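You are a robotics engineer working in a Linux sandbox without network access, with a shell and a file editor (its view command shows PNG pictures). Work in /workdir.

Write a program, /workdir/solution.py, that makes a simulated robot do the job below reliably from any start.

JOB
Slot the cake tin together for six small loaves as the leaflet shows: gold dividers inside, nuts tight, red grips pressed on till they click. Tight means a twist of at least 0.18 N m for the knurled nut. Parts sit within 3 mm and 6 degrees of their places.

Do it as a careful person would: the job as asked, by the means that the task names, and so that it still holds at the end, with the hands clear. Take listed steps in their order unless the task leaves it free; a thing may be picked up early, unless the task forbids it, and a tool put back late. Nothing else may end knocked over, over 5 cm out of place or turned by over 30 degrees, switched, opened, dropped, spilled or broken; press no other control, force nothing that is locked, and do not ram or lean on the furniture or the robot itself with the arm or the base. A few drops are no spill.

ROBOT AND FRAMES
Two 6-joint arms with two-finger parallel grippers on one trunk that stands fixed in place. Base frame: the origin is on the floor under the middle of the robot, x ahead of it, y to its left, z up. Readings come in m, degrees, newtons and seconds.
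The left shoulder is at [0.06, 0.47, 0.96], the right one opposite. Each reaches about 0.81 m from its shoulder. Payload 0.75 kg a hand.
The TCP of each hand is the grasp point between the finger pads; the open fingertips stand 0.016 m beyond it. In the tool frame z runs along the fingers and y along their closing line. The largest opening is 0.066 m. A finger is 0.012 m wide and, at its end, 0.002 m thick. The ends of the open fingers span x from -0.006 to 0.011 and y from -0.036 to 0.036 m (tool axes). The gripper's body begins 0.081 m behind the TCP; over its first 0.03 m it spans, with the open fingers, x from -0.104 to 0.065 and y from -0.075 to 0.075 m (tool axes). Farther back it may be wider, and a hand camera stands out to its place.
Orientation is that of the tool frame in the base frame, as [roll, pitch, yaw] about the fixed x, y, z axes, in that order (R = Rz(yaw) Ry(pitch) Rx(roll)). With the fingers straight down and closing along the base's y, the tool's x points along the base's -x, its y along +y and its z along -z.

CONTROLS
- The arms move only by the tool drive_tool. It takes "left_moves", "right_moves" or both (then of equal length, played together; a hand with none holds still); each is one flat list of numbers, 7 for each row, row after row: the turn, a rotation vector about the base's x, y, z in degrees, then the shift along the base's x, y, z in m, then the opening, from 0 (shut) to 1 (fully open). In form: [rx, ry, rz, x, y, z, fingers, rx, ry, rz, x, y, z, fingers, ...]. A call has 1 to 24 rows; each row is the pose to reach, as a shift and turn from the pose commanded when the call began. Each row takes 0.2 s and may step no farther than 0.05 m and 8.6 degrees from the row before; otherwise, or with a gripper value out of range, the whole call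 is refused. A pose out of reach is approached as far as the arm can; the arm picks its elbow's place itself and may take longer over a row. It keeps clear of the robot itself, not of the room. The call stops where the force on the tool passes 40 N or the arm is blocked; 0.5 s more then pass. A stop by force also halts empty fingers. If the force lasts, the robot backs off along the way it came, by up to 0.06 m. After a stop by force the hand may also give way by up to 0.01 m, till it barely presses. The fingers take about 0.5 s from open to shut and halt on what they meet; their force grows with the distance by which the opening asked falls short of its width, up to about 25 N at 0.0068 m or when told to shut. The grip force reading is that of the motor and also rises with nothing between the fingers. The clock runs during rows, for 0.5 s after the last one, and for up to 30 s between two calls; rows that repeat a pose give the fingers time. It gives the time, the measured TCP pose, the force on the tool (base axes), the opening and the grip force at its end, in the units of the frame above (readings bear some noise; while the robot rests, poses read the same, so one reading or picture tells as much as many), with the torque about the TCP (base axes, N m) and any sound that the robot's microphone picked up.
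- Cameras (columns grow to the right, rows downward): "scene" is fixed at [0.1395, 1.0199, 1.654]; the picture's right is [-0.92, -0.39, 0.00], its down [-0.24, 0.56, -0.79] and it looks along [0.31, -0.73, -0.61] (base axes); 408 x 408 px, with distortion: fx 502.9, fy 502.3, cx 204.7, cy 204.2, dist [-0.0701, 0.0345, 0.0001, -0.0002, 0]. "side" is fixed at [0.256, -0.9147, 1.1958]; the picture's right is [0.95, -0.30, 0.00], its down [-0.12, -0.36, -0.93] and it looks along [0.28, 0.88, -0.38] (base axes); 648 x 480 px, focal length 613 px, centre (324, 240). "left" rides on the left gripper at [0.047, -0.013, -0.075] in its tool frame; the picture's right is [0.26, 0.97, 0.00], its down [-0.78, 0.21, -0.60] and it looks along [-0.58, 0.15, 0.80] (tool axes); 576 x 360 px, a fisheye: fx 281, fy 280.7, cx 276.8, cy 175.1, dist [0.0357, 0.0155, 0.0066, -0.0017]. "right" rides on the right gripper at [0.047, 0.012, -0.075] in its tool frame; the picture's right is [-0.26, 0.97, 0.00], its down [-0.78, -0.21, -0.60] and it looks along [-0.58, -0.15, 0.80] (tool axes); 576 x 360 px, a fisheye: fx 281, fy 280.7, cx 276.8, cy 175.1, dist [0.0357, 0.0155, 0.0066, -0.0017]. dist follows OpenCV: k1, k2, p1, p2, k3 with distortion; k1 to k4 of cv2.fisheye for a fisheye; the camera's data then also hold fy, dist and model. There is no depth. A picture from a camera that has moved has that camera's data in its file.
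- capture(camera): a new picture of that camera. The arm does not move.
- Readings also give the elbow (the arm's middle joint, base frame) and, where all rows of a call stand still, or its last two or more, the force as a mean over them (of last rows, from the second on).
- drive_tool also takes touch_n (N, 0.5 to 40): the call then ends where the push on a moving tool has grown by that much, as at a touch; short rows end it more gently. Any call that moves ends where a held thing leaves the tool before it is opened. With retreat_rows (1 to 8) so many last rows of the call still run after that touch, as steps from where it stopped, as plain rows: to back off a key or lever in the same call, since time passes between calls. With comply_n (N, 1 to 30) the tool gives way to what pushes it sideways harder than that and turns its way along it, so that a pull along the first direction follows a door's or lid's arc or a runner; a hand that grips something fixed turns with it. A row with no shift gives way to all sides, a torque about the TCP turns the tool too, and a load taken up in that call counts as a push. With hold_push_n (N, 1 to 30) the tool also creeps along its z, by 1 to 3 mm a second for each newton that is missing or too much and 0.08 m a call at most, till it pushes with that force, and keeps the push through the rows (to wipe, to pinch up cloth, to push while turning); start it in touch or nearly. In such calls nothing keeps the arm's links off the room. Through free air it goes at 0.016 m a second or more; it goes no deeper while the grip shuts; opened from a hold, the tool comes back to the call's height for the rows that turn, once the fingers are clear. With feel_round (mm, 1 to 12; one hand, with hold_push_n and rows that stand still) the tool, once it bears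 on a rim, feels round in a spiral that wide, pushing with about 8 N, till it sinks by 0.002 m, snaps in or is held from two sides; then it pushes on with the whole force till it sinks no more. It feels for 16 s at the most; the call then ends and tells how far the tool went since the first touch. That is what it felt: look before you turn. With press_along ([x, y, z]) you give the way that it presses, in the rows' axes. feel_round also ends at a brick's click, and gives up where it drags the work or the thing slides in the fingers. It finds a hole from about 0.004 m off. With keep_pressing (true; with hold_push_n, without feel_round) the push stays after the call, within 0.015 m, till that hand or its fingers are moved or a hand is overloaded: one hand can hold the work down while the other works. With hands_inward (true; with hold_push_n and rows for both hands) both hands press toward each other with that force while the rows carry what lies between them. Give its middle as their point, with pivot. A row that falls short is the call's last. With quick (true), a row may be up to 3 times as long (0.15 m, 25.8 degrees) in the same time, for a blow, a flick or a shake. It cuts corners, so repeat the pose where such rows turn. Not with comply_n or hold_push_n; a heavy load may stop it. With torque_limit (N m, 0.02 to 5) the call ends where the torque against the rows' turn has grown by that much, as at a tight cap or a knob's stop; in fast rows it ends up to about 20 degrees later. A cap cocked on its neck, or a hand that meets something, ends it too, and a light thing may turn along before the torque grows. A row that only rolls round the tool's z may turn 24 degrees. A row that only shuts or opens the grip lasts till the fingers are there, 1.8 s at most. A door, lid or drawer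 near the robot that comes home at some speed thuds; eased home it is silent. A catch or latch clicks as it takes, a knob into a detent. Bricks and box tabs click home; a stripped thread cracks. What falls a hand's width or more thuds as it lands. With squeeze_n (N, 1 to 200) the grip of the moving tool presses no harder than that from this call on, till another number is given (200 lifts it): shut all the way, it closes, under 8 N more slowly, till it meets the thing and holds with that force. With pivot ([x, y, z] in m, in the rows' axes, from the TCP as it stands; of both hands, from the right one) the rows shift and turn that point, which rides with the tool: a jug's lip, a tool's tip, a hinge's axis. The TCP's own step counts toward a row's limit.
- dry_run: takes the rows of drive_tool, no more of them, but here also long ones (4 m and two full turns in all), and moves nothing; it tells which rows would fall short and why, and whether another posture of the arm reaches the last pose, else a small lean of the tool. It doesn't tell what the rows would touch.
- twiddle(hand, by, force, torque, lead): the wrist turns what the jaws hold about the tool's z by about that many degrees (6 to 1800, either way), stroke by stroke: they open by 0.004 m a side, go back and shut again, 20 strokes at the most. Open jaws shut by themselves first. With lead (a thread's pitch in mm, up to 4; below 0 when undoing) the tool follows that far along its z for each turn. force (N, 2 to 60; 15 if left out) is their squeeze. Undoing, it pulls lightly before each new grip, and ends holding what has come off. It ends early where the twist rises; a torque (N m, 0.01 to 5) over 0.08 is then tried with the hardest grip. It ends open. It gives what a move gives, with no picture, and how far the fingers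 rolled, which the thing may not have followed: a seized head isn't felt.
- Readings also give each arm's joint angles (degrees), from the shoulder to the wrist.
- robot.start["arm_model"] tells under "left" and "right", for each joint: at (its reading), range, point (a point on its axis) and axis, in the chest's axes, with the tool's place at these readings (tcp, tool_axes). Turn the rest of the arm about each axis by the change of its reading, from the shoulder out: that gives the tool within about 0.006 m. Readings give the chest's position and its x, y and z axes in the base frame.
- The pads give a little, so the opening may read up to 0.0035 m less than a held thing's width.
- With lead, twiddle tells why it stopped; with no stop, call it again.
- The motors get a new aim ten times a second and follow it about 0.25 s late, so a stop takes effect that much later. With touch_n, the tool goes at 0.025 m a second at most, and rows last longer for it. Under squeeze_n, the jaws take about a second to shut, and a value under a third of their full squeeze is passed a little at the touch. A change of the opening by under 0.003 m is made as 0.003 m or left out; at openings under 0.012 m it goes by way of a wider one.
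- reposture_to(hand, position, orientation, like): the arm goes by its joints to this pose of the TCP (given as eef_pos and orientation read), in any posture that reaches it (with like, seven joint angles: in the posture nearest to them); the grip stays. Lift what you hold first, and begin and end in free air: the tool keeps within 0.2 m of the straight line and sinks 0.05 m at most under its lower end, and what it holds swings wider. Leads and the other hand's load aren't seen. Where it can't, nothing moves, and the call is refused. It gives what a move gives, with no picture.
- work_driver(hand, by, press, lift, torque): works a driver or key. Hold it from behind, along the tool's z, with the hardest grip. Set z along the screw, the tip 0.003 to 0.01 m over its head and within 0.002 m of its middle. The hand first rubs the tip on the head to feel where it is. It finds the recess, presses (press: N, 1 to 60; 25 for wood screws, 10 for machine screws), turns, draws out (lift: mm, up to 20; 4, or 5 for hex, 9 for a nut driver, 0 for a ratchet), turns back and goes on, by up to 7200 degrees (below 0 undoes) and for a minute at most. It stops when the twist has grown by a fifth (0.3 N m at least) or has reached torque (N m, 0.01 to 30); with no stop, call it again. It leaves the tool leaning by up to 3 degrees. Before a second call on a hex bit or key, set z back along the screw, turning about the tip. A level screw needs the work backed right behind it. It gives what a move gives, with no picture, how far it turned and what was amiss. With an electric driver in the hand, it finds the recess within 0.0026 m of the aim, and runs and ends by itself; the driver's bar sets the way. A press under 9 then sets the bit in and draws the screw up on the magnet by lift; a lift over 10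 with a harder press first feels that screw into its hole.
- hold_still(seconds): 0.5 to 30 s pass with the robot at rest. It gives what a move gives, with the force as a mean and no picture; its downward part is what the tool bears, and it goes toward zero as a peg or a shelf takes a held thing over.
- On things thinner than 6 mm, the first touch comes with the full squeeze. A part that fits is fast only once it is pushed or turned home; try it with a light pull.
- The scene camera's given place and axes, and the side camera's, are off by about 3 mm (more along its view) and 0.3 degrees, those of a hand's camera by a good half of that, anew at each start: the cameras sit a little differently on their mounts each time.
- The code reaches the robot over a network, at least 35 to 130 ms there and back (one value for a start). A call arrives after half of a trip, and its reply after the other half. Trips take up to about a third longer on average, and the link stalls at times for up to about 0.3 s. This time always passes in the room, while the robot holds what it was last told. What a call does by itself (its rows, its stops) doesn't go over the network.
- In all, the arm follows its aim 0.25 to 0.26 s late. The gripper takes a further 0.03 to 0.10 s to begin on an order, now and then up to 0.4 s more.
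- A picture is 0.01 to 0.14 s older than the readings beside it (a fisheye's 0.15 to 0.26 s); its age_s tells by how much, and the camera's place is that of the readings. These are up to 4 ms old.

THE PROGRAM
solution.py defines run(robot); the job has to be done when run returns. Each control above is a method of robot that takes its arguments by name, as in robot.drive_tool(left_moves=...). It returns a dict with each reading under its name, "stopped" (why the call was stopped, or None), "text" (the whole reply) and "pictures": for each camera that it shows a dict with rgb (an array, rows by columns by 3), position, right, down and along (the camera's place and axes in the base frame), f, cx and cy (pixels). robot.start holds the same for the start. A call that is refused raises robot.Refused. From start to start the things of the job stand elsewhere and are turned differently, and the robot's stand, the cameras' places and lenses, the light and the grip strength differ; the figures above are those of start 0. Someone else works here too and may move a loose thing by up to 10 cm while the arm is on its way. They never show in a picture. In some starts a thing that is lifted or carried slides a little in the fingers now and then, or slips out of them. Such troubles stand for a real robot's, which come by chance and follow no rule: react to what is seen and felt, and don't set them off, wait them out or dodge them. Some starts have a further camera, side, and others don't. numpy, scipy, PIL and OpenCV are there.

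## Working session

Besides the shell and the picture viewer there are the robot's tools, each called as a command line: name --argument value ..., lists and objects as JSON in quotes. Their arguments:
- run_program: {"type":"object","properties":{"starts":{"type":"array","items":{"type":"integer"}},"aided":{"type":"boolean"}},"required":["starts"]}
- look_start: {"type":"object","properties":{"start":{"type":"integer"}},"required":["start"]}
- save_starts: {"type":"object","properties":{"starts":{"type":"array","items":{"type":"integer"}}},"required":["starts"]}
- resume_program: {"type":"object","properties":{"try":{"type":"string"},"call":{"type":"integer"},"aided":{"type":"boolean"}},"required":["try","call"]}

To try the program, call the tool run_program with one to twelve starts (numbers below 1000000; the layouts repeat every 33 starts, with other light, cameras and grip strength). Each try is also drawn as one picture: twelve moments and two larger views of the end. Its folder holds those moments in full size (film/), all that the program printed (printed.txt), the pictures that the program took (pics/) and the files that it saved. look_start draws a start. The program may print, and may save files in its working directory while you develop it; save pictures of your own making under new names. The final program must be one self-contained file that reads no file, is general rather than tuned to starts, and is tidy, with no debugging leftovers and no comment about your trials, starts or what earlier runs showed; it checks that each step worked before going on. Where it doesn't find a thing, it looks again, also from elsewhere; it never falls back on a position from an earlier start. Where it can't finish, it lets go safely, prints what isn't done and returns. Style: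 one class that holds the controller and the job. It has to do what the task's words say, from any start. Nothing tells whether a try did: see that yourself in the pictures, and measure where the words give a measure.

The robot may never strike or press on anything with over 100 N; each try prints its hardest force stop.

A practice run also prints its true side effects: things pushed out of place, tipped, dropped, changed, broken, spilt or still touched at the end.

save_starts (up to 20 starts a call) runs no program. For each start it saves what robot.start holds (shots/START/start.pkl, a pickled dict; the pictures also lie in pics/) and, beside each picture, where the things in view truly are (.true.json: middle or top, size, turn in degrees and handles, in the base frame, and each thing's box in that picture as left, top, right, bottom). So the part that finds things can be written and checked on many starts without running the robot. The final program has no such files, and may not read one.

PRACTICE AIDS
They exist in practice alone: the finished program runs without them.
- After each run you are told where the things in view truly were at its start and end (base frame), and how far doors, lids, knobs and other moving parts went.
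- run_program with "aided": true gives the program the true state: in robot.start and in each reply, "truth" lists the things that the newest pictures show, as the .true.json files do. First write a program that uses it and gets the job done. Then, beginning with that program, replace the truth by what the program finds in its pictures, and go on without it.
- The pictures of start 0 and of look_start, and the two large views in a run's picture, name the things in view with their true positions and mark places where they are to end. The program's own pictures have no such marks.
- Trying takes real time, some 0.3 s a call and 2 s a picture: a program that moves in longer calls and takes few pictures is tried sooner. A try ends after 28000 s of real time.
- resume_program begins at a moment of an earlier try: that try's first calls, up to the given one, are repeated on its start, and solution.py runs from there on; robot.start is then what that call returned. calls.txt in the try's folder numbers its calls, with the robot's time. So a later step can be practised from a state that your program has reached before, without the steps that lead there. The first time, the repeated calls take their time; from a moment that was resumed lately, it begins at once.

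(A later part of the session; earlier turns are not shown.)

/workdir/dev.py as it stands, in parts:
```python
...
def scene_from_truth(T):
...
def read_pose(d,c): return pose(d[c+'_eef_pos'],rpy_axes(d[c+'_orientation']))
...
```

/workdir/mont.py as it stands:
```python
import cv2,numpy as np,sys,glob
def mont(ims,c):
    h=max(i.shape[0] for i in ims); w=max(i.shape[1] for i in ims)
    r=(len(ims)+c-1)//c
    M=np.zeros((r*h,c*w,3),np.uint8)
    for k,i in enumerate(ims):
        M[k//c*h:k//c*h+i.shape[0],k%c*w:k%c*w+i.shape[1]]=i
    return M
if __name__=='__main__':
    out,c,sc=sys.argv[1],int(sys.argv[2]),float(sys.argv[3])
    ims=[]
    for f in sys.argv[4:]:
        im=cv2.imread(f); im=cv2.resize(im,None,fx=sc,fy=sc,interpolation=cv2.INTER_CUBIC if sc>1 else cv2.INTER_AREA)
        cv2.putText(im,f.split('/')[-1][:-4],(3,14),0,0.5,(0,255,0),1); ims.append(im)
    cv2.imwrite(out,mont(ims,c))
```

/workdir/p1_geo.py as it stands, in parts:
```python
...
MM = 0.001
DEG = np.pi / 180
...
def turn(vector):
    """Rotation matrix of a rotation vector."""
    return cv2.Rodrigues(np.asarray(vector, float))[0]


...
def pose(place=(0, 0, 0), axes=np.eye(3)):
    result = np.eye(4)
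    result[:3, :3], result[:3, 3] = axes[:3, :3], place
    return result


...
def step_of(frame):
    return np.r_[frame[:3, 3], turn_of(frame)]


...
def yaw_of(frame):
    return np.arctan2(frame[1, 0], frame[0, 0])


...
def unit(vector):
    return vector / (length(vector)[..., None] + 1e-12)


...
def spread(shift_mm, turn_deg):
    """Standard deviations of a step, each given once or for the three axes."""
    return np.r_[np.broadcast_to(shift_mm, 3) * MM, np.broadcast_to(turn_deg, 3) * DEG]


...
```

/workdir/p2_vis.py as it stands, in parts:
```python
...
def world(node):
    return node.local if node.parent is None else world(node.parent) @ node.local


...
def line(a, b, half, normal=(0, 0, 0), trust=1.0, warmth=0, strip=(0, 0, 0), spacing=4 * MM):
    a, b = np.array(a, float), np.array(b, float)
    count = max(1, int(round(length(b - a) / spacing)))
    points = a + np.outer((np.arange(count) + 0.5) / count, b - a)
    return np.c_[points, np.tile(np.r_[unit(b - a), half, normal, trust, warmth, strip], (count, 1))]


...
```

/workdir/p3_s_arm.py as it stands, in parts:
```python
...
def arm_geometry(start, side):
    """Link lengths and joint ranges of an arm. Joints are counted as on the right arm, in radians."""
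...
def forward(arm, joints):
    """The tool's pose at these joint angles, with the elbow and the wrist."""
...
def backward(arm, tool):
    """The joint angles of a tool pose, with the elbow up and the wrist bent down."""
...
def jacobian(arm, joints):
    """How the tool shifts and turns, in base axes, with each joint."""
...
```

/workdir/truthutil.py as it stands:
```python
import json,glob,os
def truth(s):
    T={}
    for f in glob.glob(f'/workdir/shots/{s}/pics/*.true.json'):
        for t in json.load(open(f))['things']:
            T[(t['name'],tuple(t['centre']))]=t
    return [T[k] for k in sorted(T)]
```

run_program --starts '[0,1,2]'

```text
start 0: the program ran to its end; ended at 143 s after 148 calls; force stops 0; side effects: none; picture: runs/005_start0/film.png
truly, at the start (base frame, m): tin floor plate middle [0.54, -0.076, 0.782], turned -91.0 degrees; side wall middle [0.565, 0.23, 0.783], turned -90.0 degrees; side wall middle [0.675, 0.23, 0.783], turned -90.0 degrees; middle divider middle [0.62, 0.23, 0.783], turned -90.0 degrees; end wall middle [0.532, -0.271, 0.783], turned -1.0 degrees; end wall middle [0.529, -0.391, 0.783], turned -1.0 degrees; cross divider middle [0.531, -0.331, 0.783], turned -1.0 degrees; cross divider middle [0.528, -0.451, 0.783], turned -1.0 degrees; knurled nut middle [0.488, 0.23, 0.755], turned 71.0 degrees; knurled nut middle [0.477, 0.395, 0.747], turned 113.0 degrees; knurled nut middle [0.425, 0.197, 0.755], turned -90.0 degrees; knurled nut middle [0.438, 0.09, 0.754], turned -119.0 degrees; tin grip middle [0.372, 0.348, 0.752], turned -99.0 degrees; tin grip middle [0.493, 0.175, 0.759], turned -90.0 degrees; small wall stand middle [0.545, 0.23, 0.754], turned -90.0 degrees
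truly, at the end (base frame, m): tin floor plate middle [0.54, -0.076, 0.782], turned -91.0 degrees; side wall middle [0.565, 0.23, 0.783], turned -90.0 degrees; side wall middle [0.675, 0.23, 0.783], turned -90.0 degrees; middle divider middle [0.62, 0.23, 0.783], turned -90.0 degrees; end wall middle [0.532, -0.271, 0.783], turned -1.0 degrees; end wall middle [0.529, -0.391, 0.783], turned -1.0 degrees; cross divider middle [0.531, -0.331, 0.783], turned -1.0 degrees; cross divider middle [0.528, -0.451, 0.783], turned -1.0 degrees; knurled nut middle [0.488, 0.23, 0.755], turned 71.0 degrees; knurled nut middle [0.477, 0.395, 0.747], turned 113.0 degrees; knurled nut middle [0.425, 0.197, 0.755], turned -90.0 degrees; knurled nut middle [0.438, 0.09, 0.754], turned -119.0 degrees; tin grip middle [0.372, 0.348, 0.752], turned -99.0 degrees; tin grip middle [0.493, 0.175, 0.759], turned -90.0 degrees; cake tin leaflet middle [0.839, -0.124, 0.873], turned -95.0 degrees; small wall stand middle [0.545, 0.23, 0.754], turned -90.0 degrees
clock: 3.8
left_eef_pos: [0.4953, 0.2012, 0.9184]
left_orientation: [175.6, 15.7, 145.1]
left_ft_force: [-2.4, 1.6, 1.2]
left_wrist_torque: [0.05, 0.12, 0.04]
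left_finger_gap: 0.0659
left_grip_force: 0.0
left_joint angles: [33.3, 23.6, 0.0, 86.0, -4.9, 54.7, 1.2]
left_elbow: [0.206, 0.3742, 1.211]
right_eef_pos: [0.4996, -0.1996, 0.9246]
right_orientation: [-176.0, 16.4, -145.1]
right_ft_force: [1.0, 0.5, 1.4]
right_wrist_torque: [-0.06, 0.12, -0.02]
right_finger_gap: 0.0659
right_grip_force: 0.0
right_joint angles: [32.9, 23.6, 0.0, 84.8, -4.2, 55.2, 0.5]
right_elbow: [0.2069, -0.3749, 1.2111]
left joints allow a turn about the tool's z of: [170.0, -170.0]
right joints allow a turn about the tool's z of: [170.0, -170.0]
chest position: [0.0001, 0.0001, 0.9598]
chest axes: [[1.0, 0.0, 0.0], [0.0, 1.0, 0.0], [0.0, 0.0, 1.0]]

start 1: the program ran to its end; ended at 148 s after 148 calls; force stops 0; side effects: none; picture: runs/005_start1/film.png
truly, at the start (base frame, m): tin floor plate middle [0.519, -0.034, 0.782], turned -93.0 degrees; side wall middle [0.569, 0.276, 0.783], turned -91.0 degrees; side wall middle [0.679, 0.273, 0.783], turned -91.0 degrees; middle divider middle [0.624, 0.275, 0.783], turned -91.0 degrees; end wall middle [0.558, -0.236, 0.783], turned -4.0 degrees; end wall middle [0.549, -0.356, 0.783], turned -4.0 degrees; cross divider middle [0.553, -0.296, 0.783], turned -4.0 degrees; cross divider middle [0.544, -0.416, 0.783], turned -4.0 degrees; knurled nut middle [0.411, 0.349, 0.755], turned 5.0 degrees; knurled nut middle [0.48, 0.387, 0.755], turned 102.0 degrees; knurled nut middle [0.398, 0.245, 0.755], turned -80.0 degrees; knurled nut middle [0.437, 0.16, 0.755], turned -148.0 degrees; tin grip middle [0.433, 0.445, 0.748], turned -1.0 degrees; tin grip middle [0.507, 0.251, 0.756], turned -25.0 degrees; small wall stand middle [0.549, 0.276, 0.754], turned -91.0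 degrees
truly, at the end (base frame, m): tin floor plate middle [0.519, -0.034, 0.782], turned -93.0 degrees; side wall middle [0.569, 0.276, 0.783], turned -91.0 degrees; side wall middle [0.679, 0.273, 0.783], turned -91.0 degrees; middle divider middle [0.624, 0.275, 0.783], turned -91.0 degrees; end wall middle [0.558, -0.236, 0.783], turned -4.0 degrees; end wall middle [0.549, -0.356, 0.783], turned -4.0 degrees; cross divider middle [0.553, -0.296, 0.783], turned -4.0 degrees; cross divider middle [0.544, -0.416, 0.783], turned -4.0 degrees; knurled nut middle [0.411, 0.349, 0.755], turned 5.0 degrees; knurled nut middle [0.48, 0.387, 0.755], turned 102.0 degrees; knurled nut middle [0.398, 0.245, 0.755], turned -80.0 degrees; knurled nut middle [0.437, 0.16, 0.755], turned -148.0 degrees; tin grip middle [0.433, 0.445, 0.748], turned -1.0 degrees; tin grip middle [0.507, 0.251, 0.756], turned -25.0 degrees; small wall stand middle [0.549, 0.276, 0.754], turned -91.0 degrees; cake tin leaflet middle [0.854, -0.076, 0.873], turned -91.0 degrees
clock: 3.8
left_eef_pos: [0.4947, 0.2017, 0.9177]
left_orientation: [175.6, 15.6, 145.3]
left_ft_force: [-3.5, 2.5, 0.4]
left_wrist_torque: [0.05, 0.15, 0.03]
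left_finger_gap: 0.066
left_grip_force: 0.1
left_joint angles: [33.2, 23.6, 0.0, 86.3, -4.9, 54.6, 1.4]
left_elbow: [0.206, 0.3738, 1.2111]
right_eef_pos: [0.4968, -0.2025, 0.9118]
right_orientation: [-176.2, 14.9, -145.2]
right_ft_force: [5.4, 3.8, -1.4]
right_wrist_torque: [0.01, 0.14, -0.02]
right_finger_gap: 0.066
right_grip_force: 0.0
right_joint angles: [32.8, 24.6, 0.0, 85.6, -4.0, 54.9, 0.2]
right_elbow: [0.2102, -0.373, 1.208]
left joints allow a turn about the tool's z of: [170.0, -170.0]
right joints allow a turn about the tool's z of: [170.0, -170.0]
chest position: [0.0002, -0.0, 0.9599]
chest axes: [[1.0, 0.0, 0.0], [0.0, 1.0, 0.0], [0.0, 0.0, 1.0]]

start 2: the program ran to its end; ended at 139 s after 148 calls; force stops 0; side effects: none; picture: runs/005_start2/film.png
truly, at the start (base frame, m): tin floor plate middle [0.555, -0.012, 0.782], turned -93.0 degrees; side wall middle [0.565, 0.28, 0.783], turned -90.0 degrees; side wall middle [0.675, 0.28, 0.783], turned -90.0 degrees; middle divider middle [0.62, 0.28, 0.783], turned -90.0 degrees; end wall middle [0.524, -0.221, 0.783], turned 3.0 degrees; end wall middle [0.53, -0.341, 0.783], turned 3.0 degrees; cross divider middle [0.527, -0.281, 0.783], turned 3.0 degrees; cross divider middle [0.534, -0.401, 0.783], turned 3.0 degrees; knurled nut middle [0.457, 0.477, 0.747], turned 128.0 degrees; knurled nut middle [0.376, 0.494, 0.747], turned 118.0 degrees; knurled nut middle [0.532, 0.247, 0.755], turned -105.0 degrees; knurled nut middle [0.432, 0.162, 0.755], turned 76.0 degrees; tin grip middle [0.477, 0.385, 0.756], turned -32.0 degrees; tin grip middle [0.443, 0.223, 0.756], turned -113.0 degrees; small wall stand middle [0.545, 0.28, 0.754], turned -90.0 degrees; large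 wall stand middle [0.529, -0.311, 0.754], turned -87.0 degrees
truly, at the end (base frame, m): tin floor plate middle [0.555, -0.012, 0.782], turned -93.0 degrees; side wall middle [0.565, 0.28, 0.783], turned -90.0 degrees; side wall middle [0.675, 0.28, 0.783], turned -90.0 degrees; middle divider middle [0.62, 0.28, 0.783], turned -90.0 degrees; end wall middle [0.524, -0.221, 0.783], turned 3.0 degrees; end wall middle [0.53, -0.341, 0.783], turned 3.0 degrees; cross divider middle [0.527, -0.281, 0.783], turned 3.0 degrees; cross divider middle [0.534, -0.401, 0.783], turned 3.0 degrees; knurled nut middle [0.457, 0.477, 0.747], turned 128.0 degrees; knurled nut middle [0.376, 0.494, 0.747], turned 118.0 degrees; knurled nut middle [0.532, 0.247, 0.755], turned -105.0 degrees; knurled nut middle [0.432, 0.162, 0.755], turned 76.0 degrees; tin grip middle [0.477, 0.385, 0.756], turned -32.0 degrees; tin grip middle [0.443, 0.223, 0.756], turned -113.0 degrees; small wall stand middle [0.545, 0.28, 0.754], turned -90.0 degrees; large wall stand middle [0.529, -0.311, 0.754], turned -87.0 degrees
clock: 3.8
left_eef_pos: [0.4969, 0.2034, 0.9165]
left_orientation: [175.3, 15.9, 145.0]
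left_ft_force: [-5.2, 3.5, 0.3]
left_wrist_torque: [0.01, 0.14, 0.06]
left_finger_gap: 0.066
left_grip_force: 0.0
left_joint angles: [33.0, 23.7, 0.0, 86.4, -5.2, 54.1, 1.1]
left_elbow: [0.207, 0.3749, 1.211]
right_eef_pos: [0.4984, -0.2007, 0.9121]
right_orientation: [-176.4, 14.6, -145.5]
right_ft_force: [5.7, 3.8, -1.0]
right_wrist_torque: [-0.03, 0.12, -0.02]
right_finger_gap: 0.066
right_grip_force: 0.0
right_joint angles: [32.8, 25.1, 0.0, 84.6, -3.8, 55.7, 0.4]
right_elbow: [0.212, -0.3719, 1.2061]
left joints allow a turn about the tool's z of: [170.0, -170.0]
right joints allow a turn about the tool's z of: [170.0, -170.0]
chest position: [-0.0002, 0.0001, 0.9599]
chest axes: [[1.0, 0.0, 0.0], [0.0, 1.0, 0.0], [0.0, 0.0, 1.0]]
```

```bash
ls /workdir/runs
```

```text
003_start0
004_start0
005_start0
005_start1
005_start2
```

```bash
cd /workdir && cat > an1.py <<'EOF'
from dev import *
import matplotlib; matplotlib.use('Agg'); import matplotlib.pyplot as plt
fig,ax=plt.subplots(6,6,figsize=(20,15))
for si,s in enumerate((0,1,2)):
    L=pickle.load(open(f'runs/005_start{s}/log.pkl','rb'))
    for hi,h in enumerate(('left','right')):
        arm=arm_geometry(L['start'],h)
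        qc=np.array([backward(arm,p[h][-1]) for p,r in L['log']])/DEG
        qm=np.array([backward(arm,read_pose(r,h)) for p,r in L['log']])/DEG
        for j in range(6):
            a=ax[j,si*2+hi]
            for lo,hi_ in ((0,38),(74,112)):
                a.plot(qc[lo:hi_,j]-qc[lo,j],qm[lo:hi_,j]-qc[lo:hi_,j],'.-',ms=4,lw=.5)
            a.grid(); a.set_title(f's{s} {h} j{j}')
plt.tight_layout(); plt.savefig('v/a.png',dpi=75)
EOF
python3 an1.py 2>&1 | tail -5; ls -la runs/005_start0; head -5 runs/005_start0/calls.txt
```

```text
Traceback (most recent call last):
  File "/workdir/an1.py", line 2, in <module>
    import matplotlib; matplotlib.use('Agg'); import matplotlib.pyplot as plt
    ^^^^^^^^^^^^^^^^^
ModuleNotFoundError: No module named 'matplotlib'
total 1568
drwxr-xr-x 4 agent agent    4096 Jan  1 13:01 .
drwxr-xr-x 7 agent agent    4096 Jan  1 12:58 ..
-rw-r--r-- 1 agent agent    3184 Jan  1  1970 calls.txt
drwxr-xr-x 2 agent agent    4096 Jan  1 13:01 film
-rw-r--r-- 1 agent agent 1198211 Jan  1  1970 film.png
-rw-r--r-- 1 agent agent  370449 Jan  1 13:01 log.pkl
drwxr-xr-x 2 agent agent    4096 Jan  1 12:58 pics
-rw-r--r-- 1 agent agent     836 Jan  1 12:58 printed.txt
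-rw-r--r-- 1 agent agent    6931 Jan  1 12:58 solution.py
1 3.8 s drive_tool
2 4.6 s drive_tool
3 5.4 s drive_tool
4 6.1 s drive_tool
5 7.1 s drive_tool
```

```bash
cd /workdir && cat > plot.py <<'EOF'
import numpy as np, cv2
COL=[(200,60,0),(0,0,220),(0,150,0),(150,0,150),(0,140,200),(0,0,0)]
def plot(series,title='',w=330,h=230,line=True):
    im=np.full((h,w,3),255,np.uint8)
    xs=np.concatenate([np.asarray(s[0],float) for s in series]); ys=np.concatenate([np.asarray(s[1],float) for s in series])
    x0,x1,y0,y1=xs.min(),xs.max()+1e-9,ys.min(),ys.max()+1e-9
    P=lambda x,y:(int(35+(x-x0)/(x1-x0)*(w-42)),int(h-16-(y-y0)/(y1-y0)*(h-32)))
    def ticks(a,b):
        st=10**np.floor(np.log10((b-a)/3)); st*= 5 if (b-a)/st>18 else 2 if (b-a)/st>8 else 1
        return np.arange(np.ceil(a/st)*st,b,st)
    for t in ticks(x0,x1): cv2.line(im,P(t,y0),P(t,y1),(225,)*3); cv2.putText(im,'%g'%round(t,4),(P(t,y0)[0]-6,h-3),0,.33,(0,0,0))
    for t in ticks(y0,y1): cv2.line(im,P(x0,t),P(x1,t),(225,)*3); cv2.putText(im,'%g'%round(t,4),(1,P(x0,t)[1]+3),0,.33,(0,0,0))
    for i,s in enumerate(series):
        pts=[P(x,y) for x,y in zip(*s[:2])]
        if line:
            for a,b in zip(pts,pts[1:]): cv2.line(im,a,b,COL[i%6],1,cv2.LINE_AA)
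        for a in pts: cv2.circle(im,a,2,COL[i%6],-1)
    cv2.putText(im,title,(40,11),0,.4,(0,0,0))
    return im
def grid(ims,cols,out='v/a.png'):
    while len(ims)%cols: ims.append(np.full_like(ims[0],255))
    cv2.imwrite(out,np.vstack([np.hstack(ims[i:i+cols]) for i in range(0,len(ims),cols)]))
EOF
cat > an1.py <<'EOF'
from dev import *
from plot import *
ims={}
for si,s in enumerate((0,1)):
    L=pickle.load(open(f'runs/005_start{s}/log.pkl','rb'))
    for hi,h in enumerate(('left','right')):
        arm=arm_geometry(L['start'],h)
        qc=np.array([backward(arm,p[h][-1]) for p,r in L['log']])/DEG
        qm=np.array([backward(arm,read_pose(r,h)) for p,r in L['log']])/DEG
        for j in range(6):
            ims[j,si*2+hi]=plot([(qc[lo:hi_,j]-qc[lo,j],qm[lo:hi_,j]-qc[lo:hi_,j]) for lo,hi_ in ((0,38),(74,112))],f's{s} {h} j{j}',h=190)
grid([ims[k] for k in sorted(ims)],4)
EOF
python3 an1.py 2>&1 | tail -5
```

```text
(no output)
```

View /workdir/v/a.png

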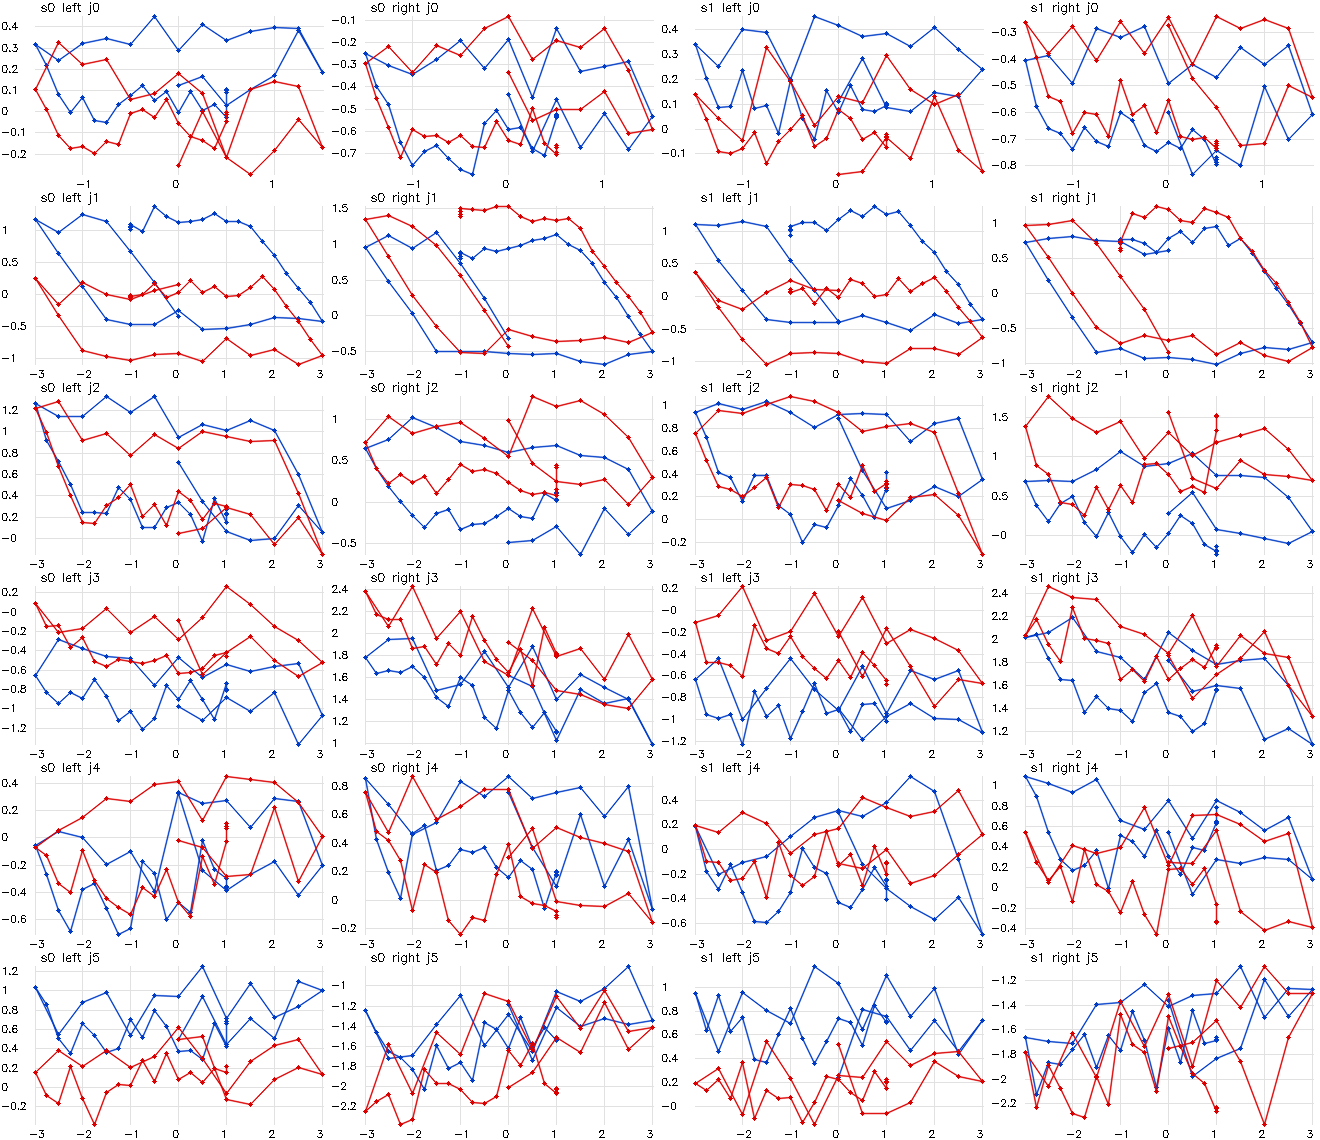

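```bash
cd /workdir && cat > an1.py <<'EOF'
from dev import *
from plot import *
ims={}
for si,s in enumerate((0,1)):
    L=pickle.load(open(f'runs/005_start{s}/log.pkl','rb'))
    print({k:v for k,v in L['start'].items() if 'eef' in k or 'orient' in k})
    for hi,h in enumerate(('left','right')):
        arm=arm_geometry(L['start'],h)
        sg=np.array([-1,1,1,-1,1,-1]) if h=='left' else np.ones(6)
        qc=np.array([backward(arm,p[h][-1]) for p,r in L['log']])/DEG
        qp=np.array([backward(arm,read_pose(r,h)) for p,r in L['log']])/DEG
        qm=np.array([np.array(r[h+'_joint angles'])[[0,1,3,4,5,6]]*sg for p,r in L['log']])
        print(h,'diff',(qp-qm).mean(0),(qp-qm).std(0))
        d=np.array([step_of(pose(read_pose(r,h)[:3,3]-forward(arm,q*DEG)[0][:3,3],read_pose(r,h)[:3,:3]@forward(arm,q*DEG)[0][:3,:3].T)) for q,(p,r) in zip(qm,L['log'])])/spread(1,1)
        print(d.mean(0),d.std(0))
        for j in range(6):
            ims[j,si*2+hi]=plot([(qc[lo:hi_,j]-qc[lo,j],qm[lo:hi_,j]-qc[lo:hi_,j]) for lo,hi_ in ((0,38),(74,112))],f's{s} {h} j{j}',h=190)
grid([ims[k] for k in sorted(ims)],4)
EOF
python3 an1.py 2>&1 | tail -15
```

```text
{'left_eef_pos': [0.3339, 0.251, 1.087], 'left_orientation': [179.6, -0.7, 179.9], 'right_eef_pos': [0.2797, -0.0685, 1.0431], 'right_orientation': [-179.1, -0.5, -179.7]}
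left diff [-0.0212 -0.045   0.0164  0.0113 -0.0196 -0.0712] [0.0389 0.0392 0.0464 0.052  0.0594 0.0598]
[-0.0445 -0.1126  0.2389 -0.023  -0.0434  0.0422] [0.2315 0.2269 0.292  0.0469 0.0585 0.0513]
right diff [-0.0041 -0.0482  0.0558  0.0092 -0.0491  0.0291] [0.0323 0.0416 0.0643 0.0594 0.0621 0.0677]
[-0.0452 -0.0514  0.1944  0.04   -0.0249 -0.0317] [0.2295 0.2988 0.3822 0.0448 0.0569 0.0481]
{'left_eef_pos': [0.3384, 0.245, 1.0653], 'left_orientation': [179.8, -0.6, 179.9], 'right_eef_pos': [0.2865, -0.0304, 1.0634], 'right_orientation': [-179.3, -0.6, -179.6]}
left diff [-0.0232 -0.0462  0.0608  0.0146 -0.0572 -0.0669] [0.0384 0.0401 0.0498 0.0487 0.0545 0.0581]
[-0.1518 -0.0659  0.0486 -0.0185 -0.0384  0.032 ] [0.2374 0.2734 0.2782 0.0467 0.0545 0.0486]
right diff [ 0.023  -0.0632  0.0899 -0.0193 -0.074   0.075 ] [0.0323 0.0411 0.0619 0.0578 0.0578 0.0695]
[-0.2056  0.0973  0.1557  0.0391 -0.0331 -0.0367] [0.2356 0.2841 0.3658 0.0438 0.0504 0.0516]
```

View /workdir/v/a.png

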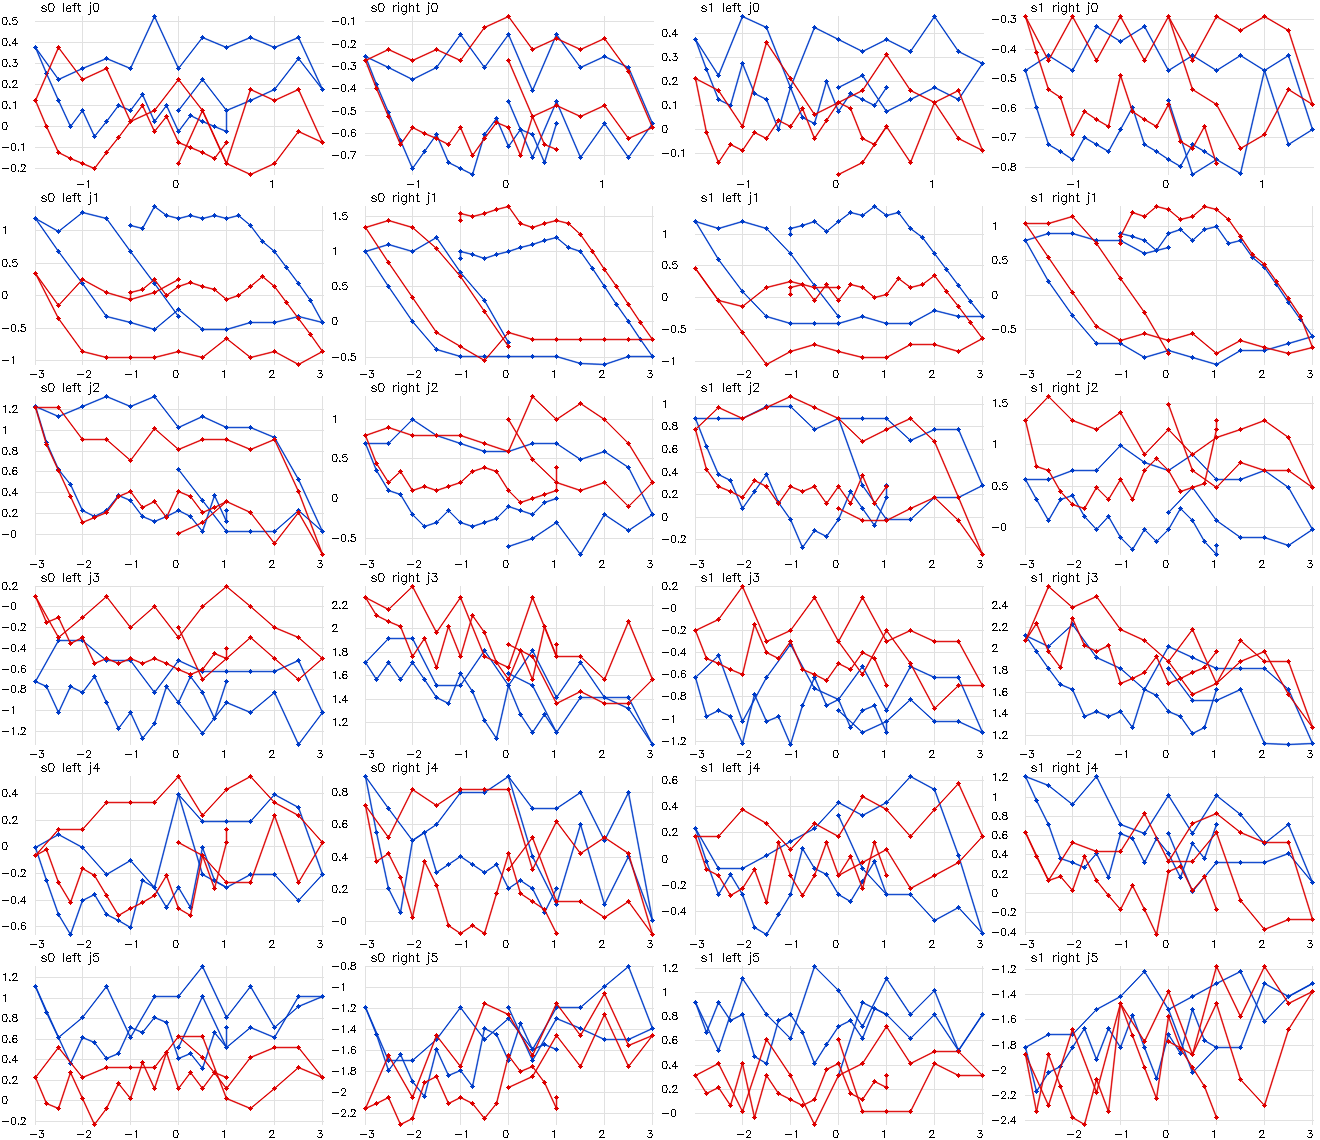

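```bash
cd /workdir && cat > an2.py <<'EOF'
from dev import *
from scipy.optimize import least_squares
def grav(arm,q):
    tool,el,wr=forward(arm,q); pitch=turn(q[0]*Z)@Y; fa=unit(wr-el)
    axes=np.array([Z,pitch,pitch,fa,turn(q[3]*fa)@pitch,tool[:3,2]]); pts=np.array([arm.shoulder,arm.shoulder,el,wr,wr,wr])
    ms=[(0.8,(arm.shoulder+2*el)/3,2),(0.75,(el+wr)/2,3),(0.8,wr+0.08*tool[:3,2]-0.015*tool[:3,0],6)]
    t=np.zeros(6)
    for m,c,n in ms: t[:n]+=np.sum(axes[:n]*np.cross(c-pts[:n],-9.81*m*Z),1)
    return t
for s in (0,1,2):
    L=pickle.load(open(f'runs/005_start{s}/log.pkl','rb'))
    for h in ('left','right'):
        arm=arm_geometry(L['start'],h)
        qm=np.array([backward(arm,read_pose(r,h)) for p,r in L['log']])
        tau=np.array([grav(arm,q) for q in qm])
        J=np.array([jacobian(arm,q) for q in qm])
        P0=read_pose(L['start'],h)
        off=P0[:3,:3].T@np.diag([-1.,1,-1])
        def model(x):
            dq=[];pred=[]
            st=np.zeros(6); prev=backward(arm,P0)
            for (p,r),t in zip(L['log'],tau):
                f=(x[3:9]+np.r_[0,x[9],x[10],0,0,0]*abs(t))*DEG
                for P in p[h][-2:]:
                    q=backward(arm,pose(P[:3,3]+x[:3]*MM,P[:3,:3]@off))
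                    st=np.clip(st+q-prev,-f,f); prev=q
                pred.append(q-st+np.r_[0,x[11:15],0]*t*DEG)
            return np.array(pred)
        sol=least_squares(lambda x:((model(x)-qm)/DEG).ravel(),np.r_[0,0,0,.15,.3,.2,.15,.2,.1,.1,.1,0,0,0,0],loss='soft_l1',f_scale=.3,diff_step=1e-3,x_scale=1,max_nfev=12)
        e=qm-model(sol.x)
        print(s,h,'off',sol.x[:3].round(1),'f',sol.x[3:11].round(2),'sag',sol.x[11:].round(2))
        print('   mean',(e/DEG).mean(0).round(2),'std',(e/DEG).std(0).round(2),'cart',(np.einsum('nij,nj->ni',J,e)/spread(1,1)).std(0).round(2),'tau',tau[[5,100]].round(1).tolist())
EOF
python3 an2.py 2>&1 | tail -15
```

```text
0 left off [ 1.4 -0.1  5.3] f [ 0.15 -0.02  0.05  0.17  0.21  0.09  0.11  0.09] sag [ 0.1   0.25  4.1  -0.52]
   mean [-0.09 -0.01  0.   -0.02 -0.02  0.13] std [0.1  0.13 0.16 0.17 0.19 0.21] cart [0.75 0.66 0.96 0.18 0.2  0.15] tau [[0.0, 7.0, 3.5, -0.0, 0.3, 0.0], [0.0, 4.5, 3.0, -0.0, 0.1, -0.0]]
0 right off [ 0.1 -3.   8.8] f [ 0.1   0.26  1.88  0.13  0.24  0.22  0.07 -0.4 ] sag [0.18 0.06 2.05 0.21]
   mean [ 0.23  0.01 -0.    0.07  0.   -0.18] std [0.11 0.1  0.17 0.21 0.18 0.24] cart [0.77 0.76 1.06 0.14 0.17 0.17] tau [[0.0, 7.0, 3.5, 0.0, 0.3, -0.0], [0.0, 8.8, 3.8, -0.0, 0.4, -0.0]]
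1 left off [2.7 0.4 4.7] f [ 0.16 -0.29  0.04  0.16  0.25  0.08  0.14  0.08] sag [ 0.06  0.3   9.87 -0.62]
   mean [-0.13 -0.04 -0.   -0.03 -0.03  0.19] std [0.09 0.2  0.16 0.18 0.19 0.2 ] cart [0.64 0.69 1.23 0.19 0.24 0.16] tau [[0.0, 7.0, 3.5, -0.1, 0.3, 0.0], [0.0, 4.5, 3.0, -0.0, 0.1, -0.0]]
1 right off [-0.8 -6.4 11.7] f [ 0.01  0.51  1.14 -0.28  0.27  0.18  0.04 -0.23] sag [ 0.23 -0.06  2.74  0.32]
   mean [ 0.34 -0.    0.02  0.01 -0.   -0.28] std [0.15 0.16 0.26 0.25 0.24 0.22] cart [1.17 1.57 1.7  0.22 0.24 0.18] tau [[0.0, 6.9, 3.5, 0.0, 0.3, -0.0], [0.0, 8.8, 3.8, 0.0, 0.4, -0.0]]
2 left off [ 2.9 -1.7  4.9] f [ 0.16  0.01  0.4   0.18  0.25  0.15  0.1  -0.02] sag [ 0.08  0.3   1.05 -0.8 ]
   mean [-0.05 -0.03  0.01 -0.   -0.02  0.08] std [0.12 0.19 0.18 0.17 0.2  0.22] cart [0.79 0.73 1.14 0.16 0.21 0.14] tau [[0.0, 7.0, 3.5, -0.1, 0.3, 0.0], [0.0, 4.6, 3.0, -0.0, 0.1, -0.0]]
2 right off [ 0.2 -2.9 10.6] f [ 0.1   0.16  0.79 -0.27  0.16  0.19  0.08 -0.13] sag [ 0.19 -0.    4.42  0.23]
   mean [ 0.22  0.01 -0.    0.    0.   -0.21] std [0.11 0.14 0.21 0.22 0.21 0.24] cart [0.85 1.06 1.33 0.17 0.22 0.15] tau [[0.0, 7.0, 3.5, 0.0, 0.3, -0.0], [0.0, 8.8, 3.8, -0.0, 0.4, -0.0]]
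```

```bash
cd /workdir && cat > t.py <<'EOF'
from dev import *
for s in range(33):
    T=truth(s)
    try:
        plate,small,large,walls=scene_from_truth(T)
    except Exception as e: print(s,'err',e); continue
    f=lambda n:'%.3f %6.3f %4.0f'%(*world(n)[:2,3],yaw_of(world(n))/DEG)
    nuts=[t for t in T if t['name']=='knurled nut']; gr=[t for t in T if t['name']=='tin grip']
    print('%2d'%s,'P',f(plate),'| S',f(small),'| L',f(large),'| far',np.round(world(walls[2])[0,3],3),'| n',' '.join('%.2f,%.2f'%tuple(t['centre'][:2]) for t in nuts),'| g',' '.join('%.2f,%.2f'%tuple(t['centre'][:2]) for t in gr))
print(json.dumps(truth(0)[0]) if (json:=__import__('json')) else '')
EOF
python3 t.py
```

```text
 0 P 0.540 -0.076  -91 | S 0.545  0.230  -90 | L 0.530 -0.361   -1 | far 0.675 | n 0.42,0.20 0.44,0.09 0.48,0.40 0.49,0.23 | g 0.37,0.35 0.49,0.17
 1 P 0.519 -0.034  -93 | S 0.549  0.276  -91 | L 0.551 -0.326   -4 | far 0.679 | n 0.40,0.24 0.41,0.35 0.44,0.16 0.48,0.39 | g 0.43,0.45 0.51,0.25
 2 P 0.555 -0.012  -93 | S 0.545  0.280  -90 | L 0.529 -0.311    3 | far 0.675 | n 0.38,0.49 0.43,0.16 0.46,0.48 0.53,0.25 | g 0.44,0.22 0.48,0.39
 3 P 0.476 -0.025  -87 | S 0.495  0.280  -90 | L 0.504 -0.313   -1 | far 0.625 | n 0.37,0.46 0.38,0.25 0.41,0.15 0.52,0.48 | g 0.40,0.41 0.45,0.21
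 4 P 0.375  0.033   91 | S 0.445  0.330  -90 | L 0.457 -0.267   -1 | far 0.575 | n 0.28,0.47 0.33,0.23 0.33,0.30 0.40,0.49 | g 0.39,0.26 0.42,0.39
 5 P 0.566 -0.005  -85 | S 0.545  0.280  -90 | L 0.543 -0.325   -8 | far 0.675 | n 0.37,0.28 0.41,0.20 0.42,0.25 0.53,0.39 | g 0.43,0.29 0.48,0.23
 6 P 0.565  0.023  -89 | S 0.545  0.330  -90 | L 0.552 -0.264   -3 | far 0.675 | n 0.38,0.45 0.39,0.54 0.45,0.23 0.53,0.30 | g 0.48,0.45 0.50,0.26
 7 P 0.441 -0.068    7 | S 0.495  0.230  -90 | L 0.480 -0.372   -4 | far 0.625 | n 0.33,0.31 0.39,0.19 0.46,0.13 0.50,0.40 | g 0.34,0.38 0.43,0.18
 8 P 0.596 -0.021  -94 | S 0.595  0.280  -90 | L 0.609 -0.311    1 | far 0.725 | n 0.42,0.40 0.43,0.18 0.49,0.24 0.61,0.44 | g 0.51,0.34 0.54,0.23
 9 P 0.442 -0.070   83 | S 0.495  0.230  -90 | L 0.488 -0.366    1 | far 0.625 | n 0.34,0.33 0.35,0.17 0.40,0.09 0.46,0.35 | g 0.39,0.43 0.44,0.17
10 P 0.523  0.029  -83 | S 0.545  0.330  -90 | L 0.529 -0.266   -3 | far 0.675 | n 0.38,0.21 0.44,0.29 0.49,0.35 0.50,0.40 | g 0.39,0.49 0.39,0.29
11 P 0.523  0.042  -97 | S 0.495  0.330  -90 | L 0.488 -0.271    1 | far 0.625 | n 0.33,0.29 0.33,0.20 0.39,0.46 0.39,0.33 | g 0.31,0.41 0.46,0.29
12 P 0.523 -0.067  177 | S 0.495  0.230  -90 | L 0.491 -0.366   -3 | far 0.625 | n 0.33,0.31 0.35,0.19 0.40,0.38 0.41,0.15 | g 0.46,0.16 0.54,0.39
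13 P 0.584 -0.109  -92 | S 0.595  0.180  -90 | L 0.587 -0.416   -4 | far 0.725 | n 0.45,0.11 0.45,0.28 0.51,0.05 0.55,0.25 | g 0.48,0.34 0.54,0.12
14 P 0.455 -0.038  -86 | S 0.445  0.280  -90 | L 0.449 -0.322    1 | far 0.575 | n 0.28,0.15 0.30,0.21 0.41,0.39 0.47,0.47 | g 0.35,0.49 0.39,0.23
15 P 0.548 -0.017  -83 | S 0.548  0.270  -90 | L 0.552 -0.312    2 | far 0.678 | n 0.41,0.22 0.43,0.17 0.47,0.43 0.52,0.44 | g 0.50,0.22 0.51,0.28
16 P 0.544  0.035  -97 | S 0.545  0.330  -90 | L 0.546 -0.265   -2 | far 0.675 | n 0.38,0.24 0.41,0.51 0.42,0.30 0.51,0.35 | g 0.37,0.38 0.49,0.28
17 P 0.478 -0.022  -88 | S 0.495  0.280  -90 | L 0.491 -0.323    0 | far 0.625 | n 0.36,0.14 0.36,0.44 0.38,0.23 0.39,0.30 | g 0.32,0.28 0.48,0.25
18 P 0.435 -0.059  -90 | S 0.442  0.228  -94 | L 0.450 -0.359   -1 | far 0.572 | n 0.28,0.34 0.29,0.25 0.32,0.19 0.33,0.10 | g 0.39,0.20 0.42,0.27
19 P 0.577 -0.008  -95 | S 0.595  0.280  -90 | L 0.587 -0.319   11 | far 0.725 | n 0.43,0.19 0.47,0.25 0.53,0.49 0.56,0.33 | g 0.55,0.23 0.57,0.40
20 P 0.550 -0.018  -91 | S 0.547  0.272  -88 | L 0.539 -0.320   -3 | far 0.677 | n 0.38,0.32 0.42,0.19 0.43,0.24 0.46,0.33 | g 0.43,0.46 0.48,0.22
21 P 0.540  0.022  -89 | S 0.545  0.330  -90 | L 0.534 -0.273   -3 | far 0.675 | n 0.41,0.29 0.42,0.38 0.46,0.22 0.47,0.44 | g 0.42,0.46 0.51,0.28
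22 P 0.568 -0.127  -89 | S 0.545  0.180  -90 | L 0.546 -0.416    4 | far 0.675 | n 0.41,0.34 0.42,0.15 0.43,0.25 0.45,0.03 | g 0.51,0.30 0.51,0.15
23 P 0.517 -0.058  -90 | S 0.500  0.231  -92 | L 0.511 -0.357    1 | far 0.63 | n 0.34,0.31 0.34,0.25 0.37,0.09 0.48,0.17 | g 0.42,0.16 0.47,0.36
24 P 0.531  0.099  -86 | S 0.545  0.380  -90 | L 0.539 -0.222    7 | far 0.675 | n 0.38,0.28 0.39,0.41 0.42,0.35 0.50,0.42 | g 0.51,0.32 0.51,0.49
25 P 0.531  0.032  -98 | S 0.545  0.330  -90 | L 0.523 -0.275    2 | far 0.675 | n 0.37,0.43 0.39,0.30 0.44,0.53 0.48,0.22 | g 0.54,0.29 0.54,0.48
26 P 0.491  0.024  -89 | S 0.494  0.327  -90 | L 0.484 -0.259   -3 | far 0.624 | n 0.33,0.42 0.37,0.29 0.40,0.20 0.41,0.46 | g 0.43,0.30 0.45,0.41
27 P 0.576 -0.065  -90 | S 0.545  0.230  -90 | L 0.552 -0.363    2 | far 0.675 | n 0.37,0.31 0.39,0.17 0.42,0.10 0.48,0.42 | g 0.37,0.26 0.46,0.20
28 P 0.611 -0.026  -86 | S 0.595  0.280  -90 | L 0.595 -0.322    7 | far 0.725 | n 0.45,0.21 0.47,0.15 0.56,0.39 0.56,0.31 | g 0.46,0.48 0.57,0.24
29 P 0.554  0.008  -89 | S 0.545  0.280  -90 | L 0.519 -0.308   -1 | far 0.675 | n 0.37,0.16 0.46,0.38 0.47,0.48 0.49,0.24 | g 0.48,0.21 0.59,0.36
30 P 0.458 -0.100  -90 | S 0.447  0.223  -89 | L 0.451 -0.375    0 | far 0.577 | n 0.27,0.29 0.30,0.17 0.32,0.35 0.36,0.12 | g 0.42,0.31 0.43,0.19
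31 P 0.382 -0.068  172 | S 0.445  0.230  -90 | L 0.435 -0.359    0 | far 0.575 | n 0.28,0.12 0.30,0.34 0.32,0.44 0.33,0.20 | g 0.38,0.20 0.46,0.39
32 P 0.503 -0.046  -88 | S 0.495  0.280  -90 | L 0.506 -0.324   -1 | far 0.625 | n 0.34,0.25 0.41,0.14 0.44,0.48 0.48,0.42 | g 0.44,0.20 0.44,0.36
{"name": "cross divider", "centre": [0.528, -0.451, 0.783], "size": [0.228, 0.002, 0.07], "yaw": -1.0, "tilt": 0, "foot_top_z": [0.748, 0.818]}
```

```bash
cd /workdir && cat > an3.py <<'EOF'
from dev import *
from plot import *
ims={}
for si,s in enumerate((0,1)):
    L=pickle.load(open(f'runs/005_start{s}/log.pkl','rb'))
    for hi,h in enumerate(('left','right')):
        arm=arm_geometry(L['start'],h)
        qc=np.array([backward(arm,p[h][-1]) for p,r in L['log']])
        qm=np.array([backward(arm,read_pose(r,h)) for p,r in L['log']])
        tq=np.array([jacobian(arm,q).T@np.r_[r[h+'_ft_force'],r[h+'_wrist_torque']] for q,(p,r) in zip(qm,L['log'])])
        out=[]
        for j in range(6):
            ims[j,si*2+hi]=plot([(tq[lo:hi_,j],(qm-qc)[lo:hi_,j]/DEG) for lo,hi_ in ((0,74),(74,148))],f's{s} {h} j{j}',h=190,line=False)
            for lo,hi_ in ((0,74),(74,148)):
                c=np.polyfit(tq[lo:hi_,j],(qm-qc)[lo:hi_,j]/DEG,1); out.append('%.2f/%.2f'%(c[0],np.std(np.polyval(c,tq[lo:hi_,j])-(qm-qc)[lo:hi_,j]/DEG)))
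        print(out)
grid([ims[k] for k in sorted(ims)],4)
EOF
python3 an3.py 2>&1 | tail -15
```

```text
['0.21/0.13', '0.21/0.17', '0.07/0.54', '0.20/0.42', '0.28/0.18', '0.27/0.17', '0.48/0.23', '0.87/0.23', '0.17/0.22', '0.27/0.22', '0.95/0.24', '1.76/0.22']
['-0.07/0.17', '0.01/0.17', '0.03/0.53', '0.27/0.64', '0.28/0.23', '0.18/0.25', '0.95/0.25', '0.77/0.29', '0.19/0.26', '0.22/0.22', '1.87/0.29', '3.79/0.31']
['0.04/0.12', '0.06/0.16', '0.36/0.50', '0.29/0.41', '0.27/0.20', '0.28/0.18', '0.81/0.20', '1.14/0.21', '0.23/0.26', '0.25/0.21', '-0.24/0.21', '1.84/0.22']
['0.03/0.16', '0.08/0.15', '0.25/0.54', '0.18/0.70', '0.25/0.21', '0.13/0.34', '1.22/0.22', '0.53/0.30', '0.21/0.25', '0.26/0.26', '1.55/0.23', '2.44/0.30']
```

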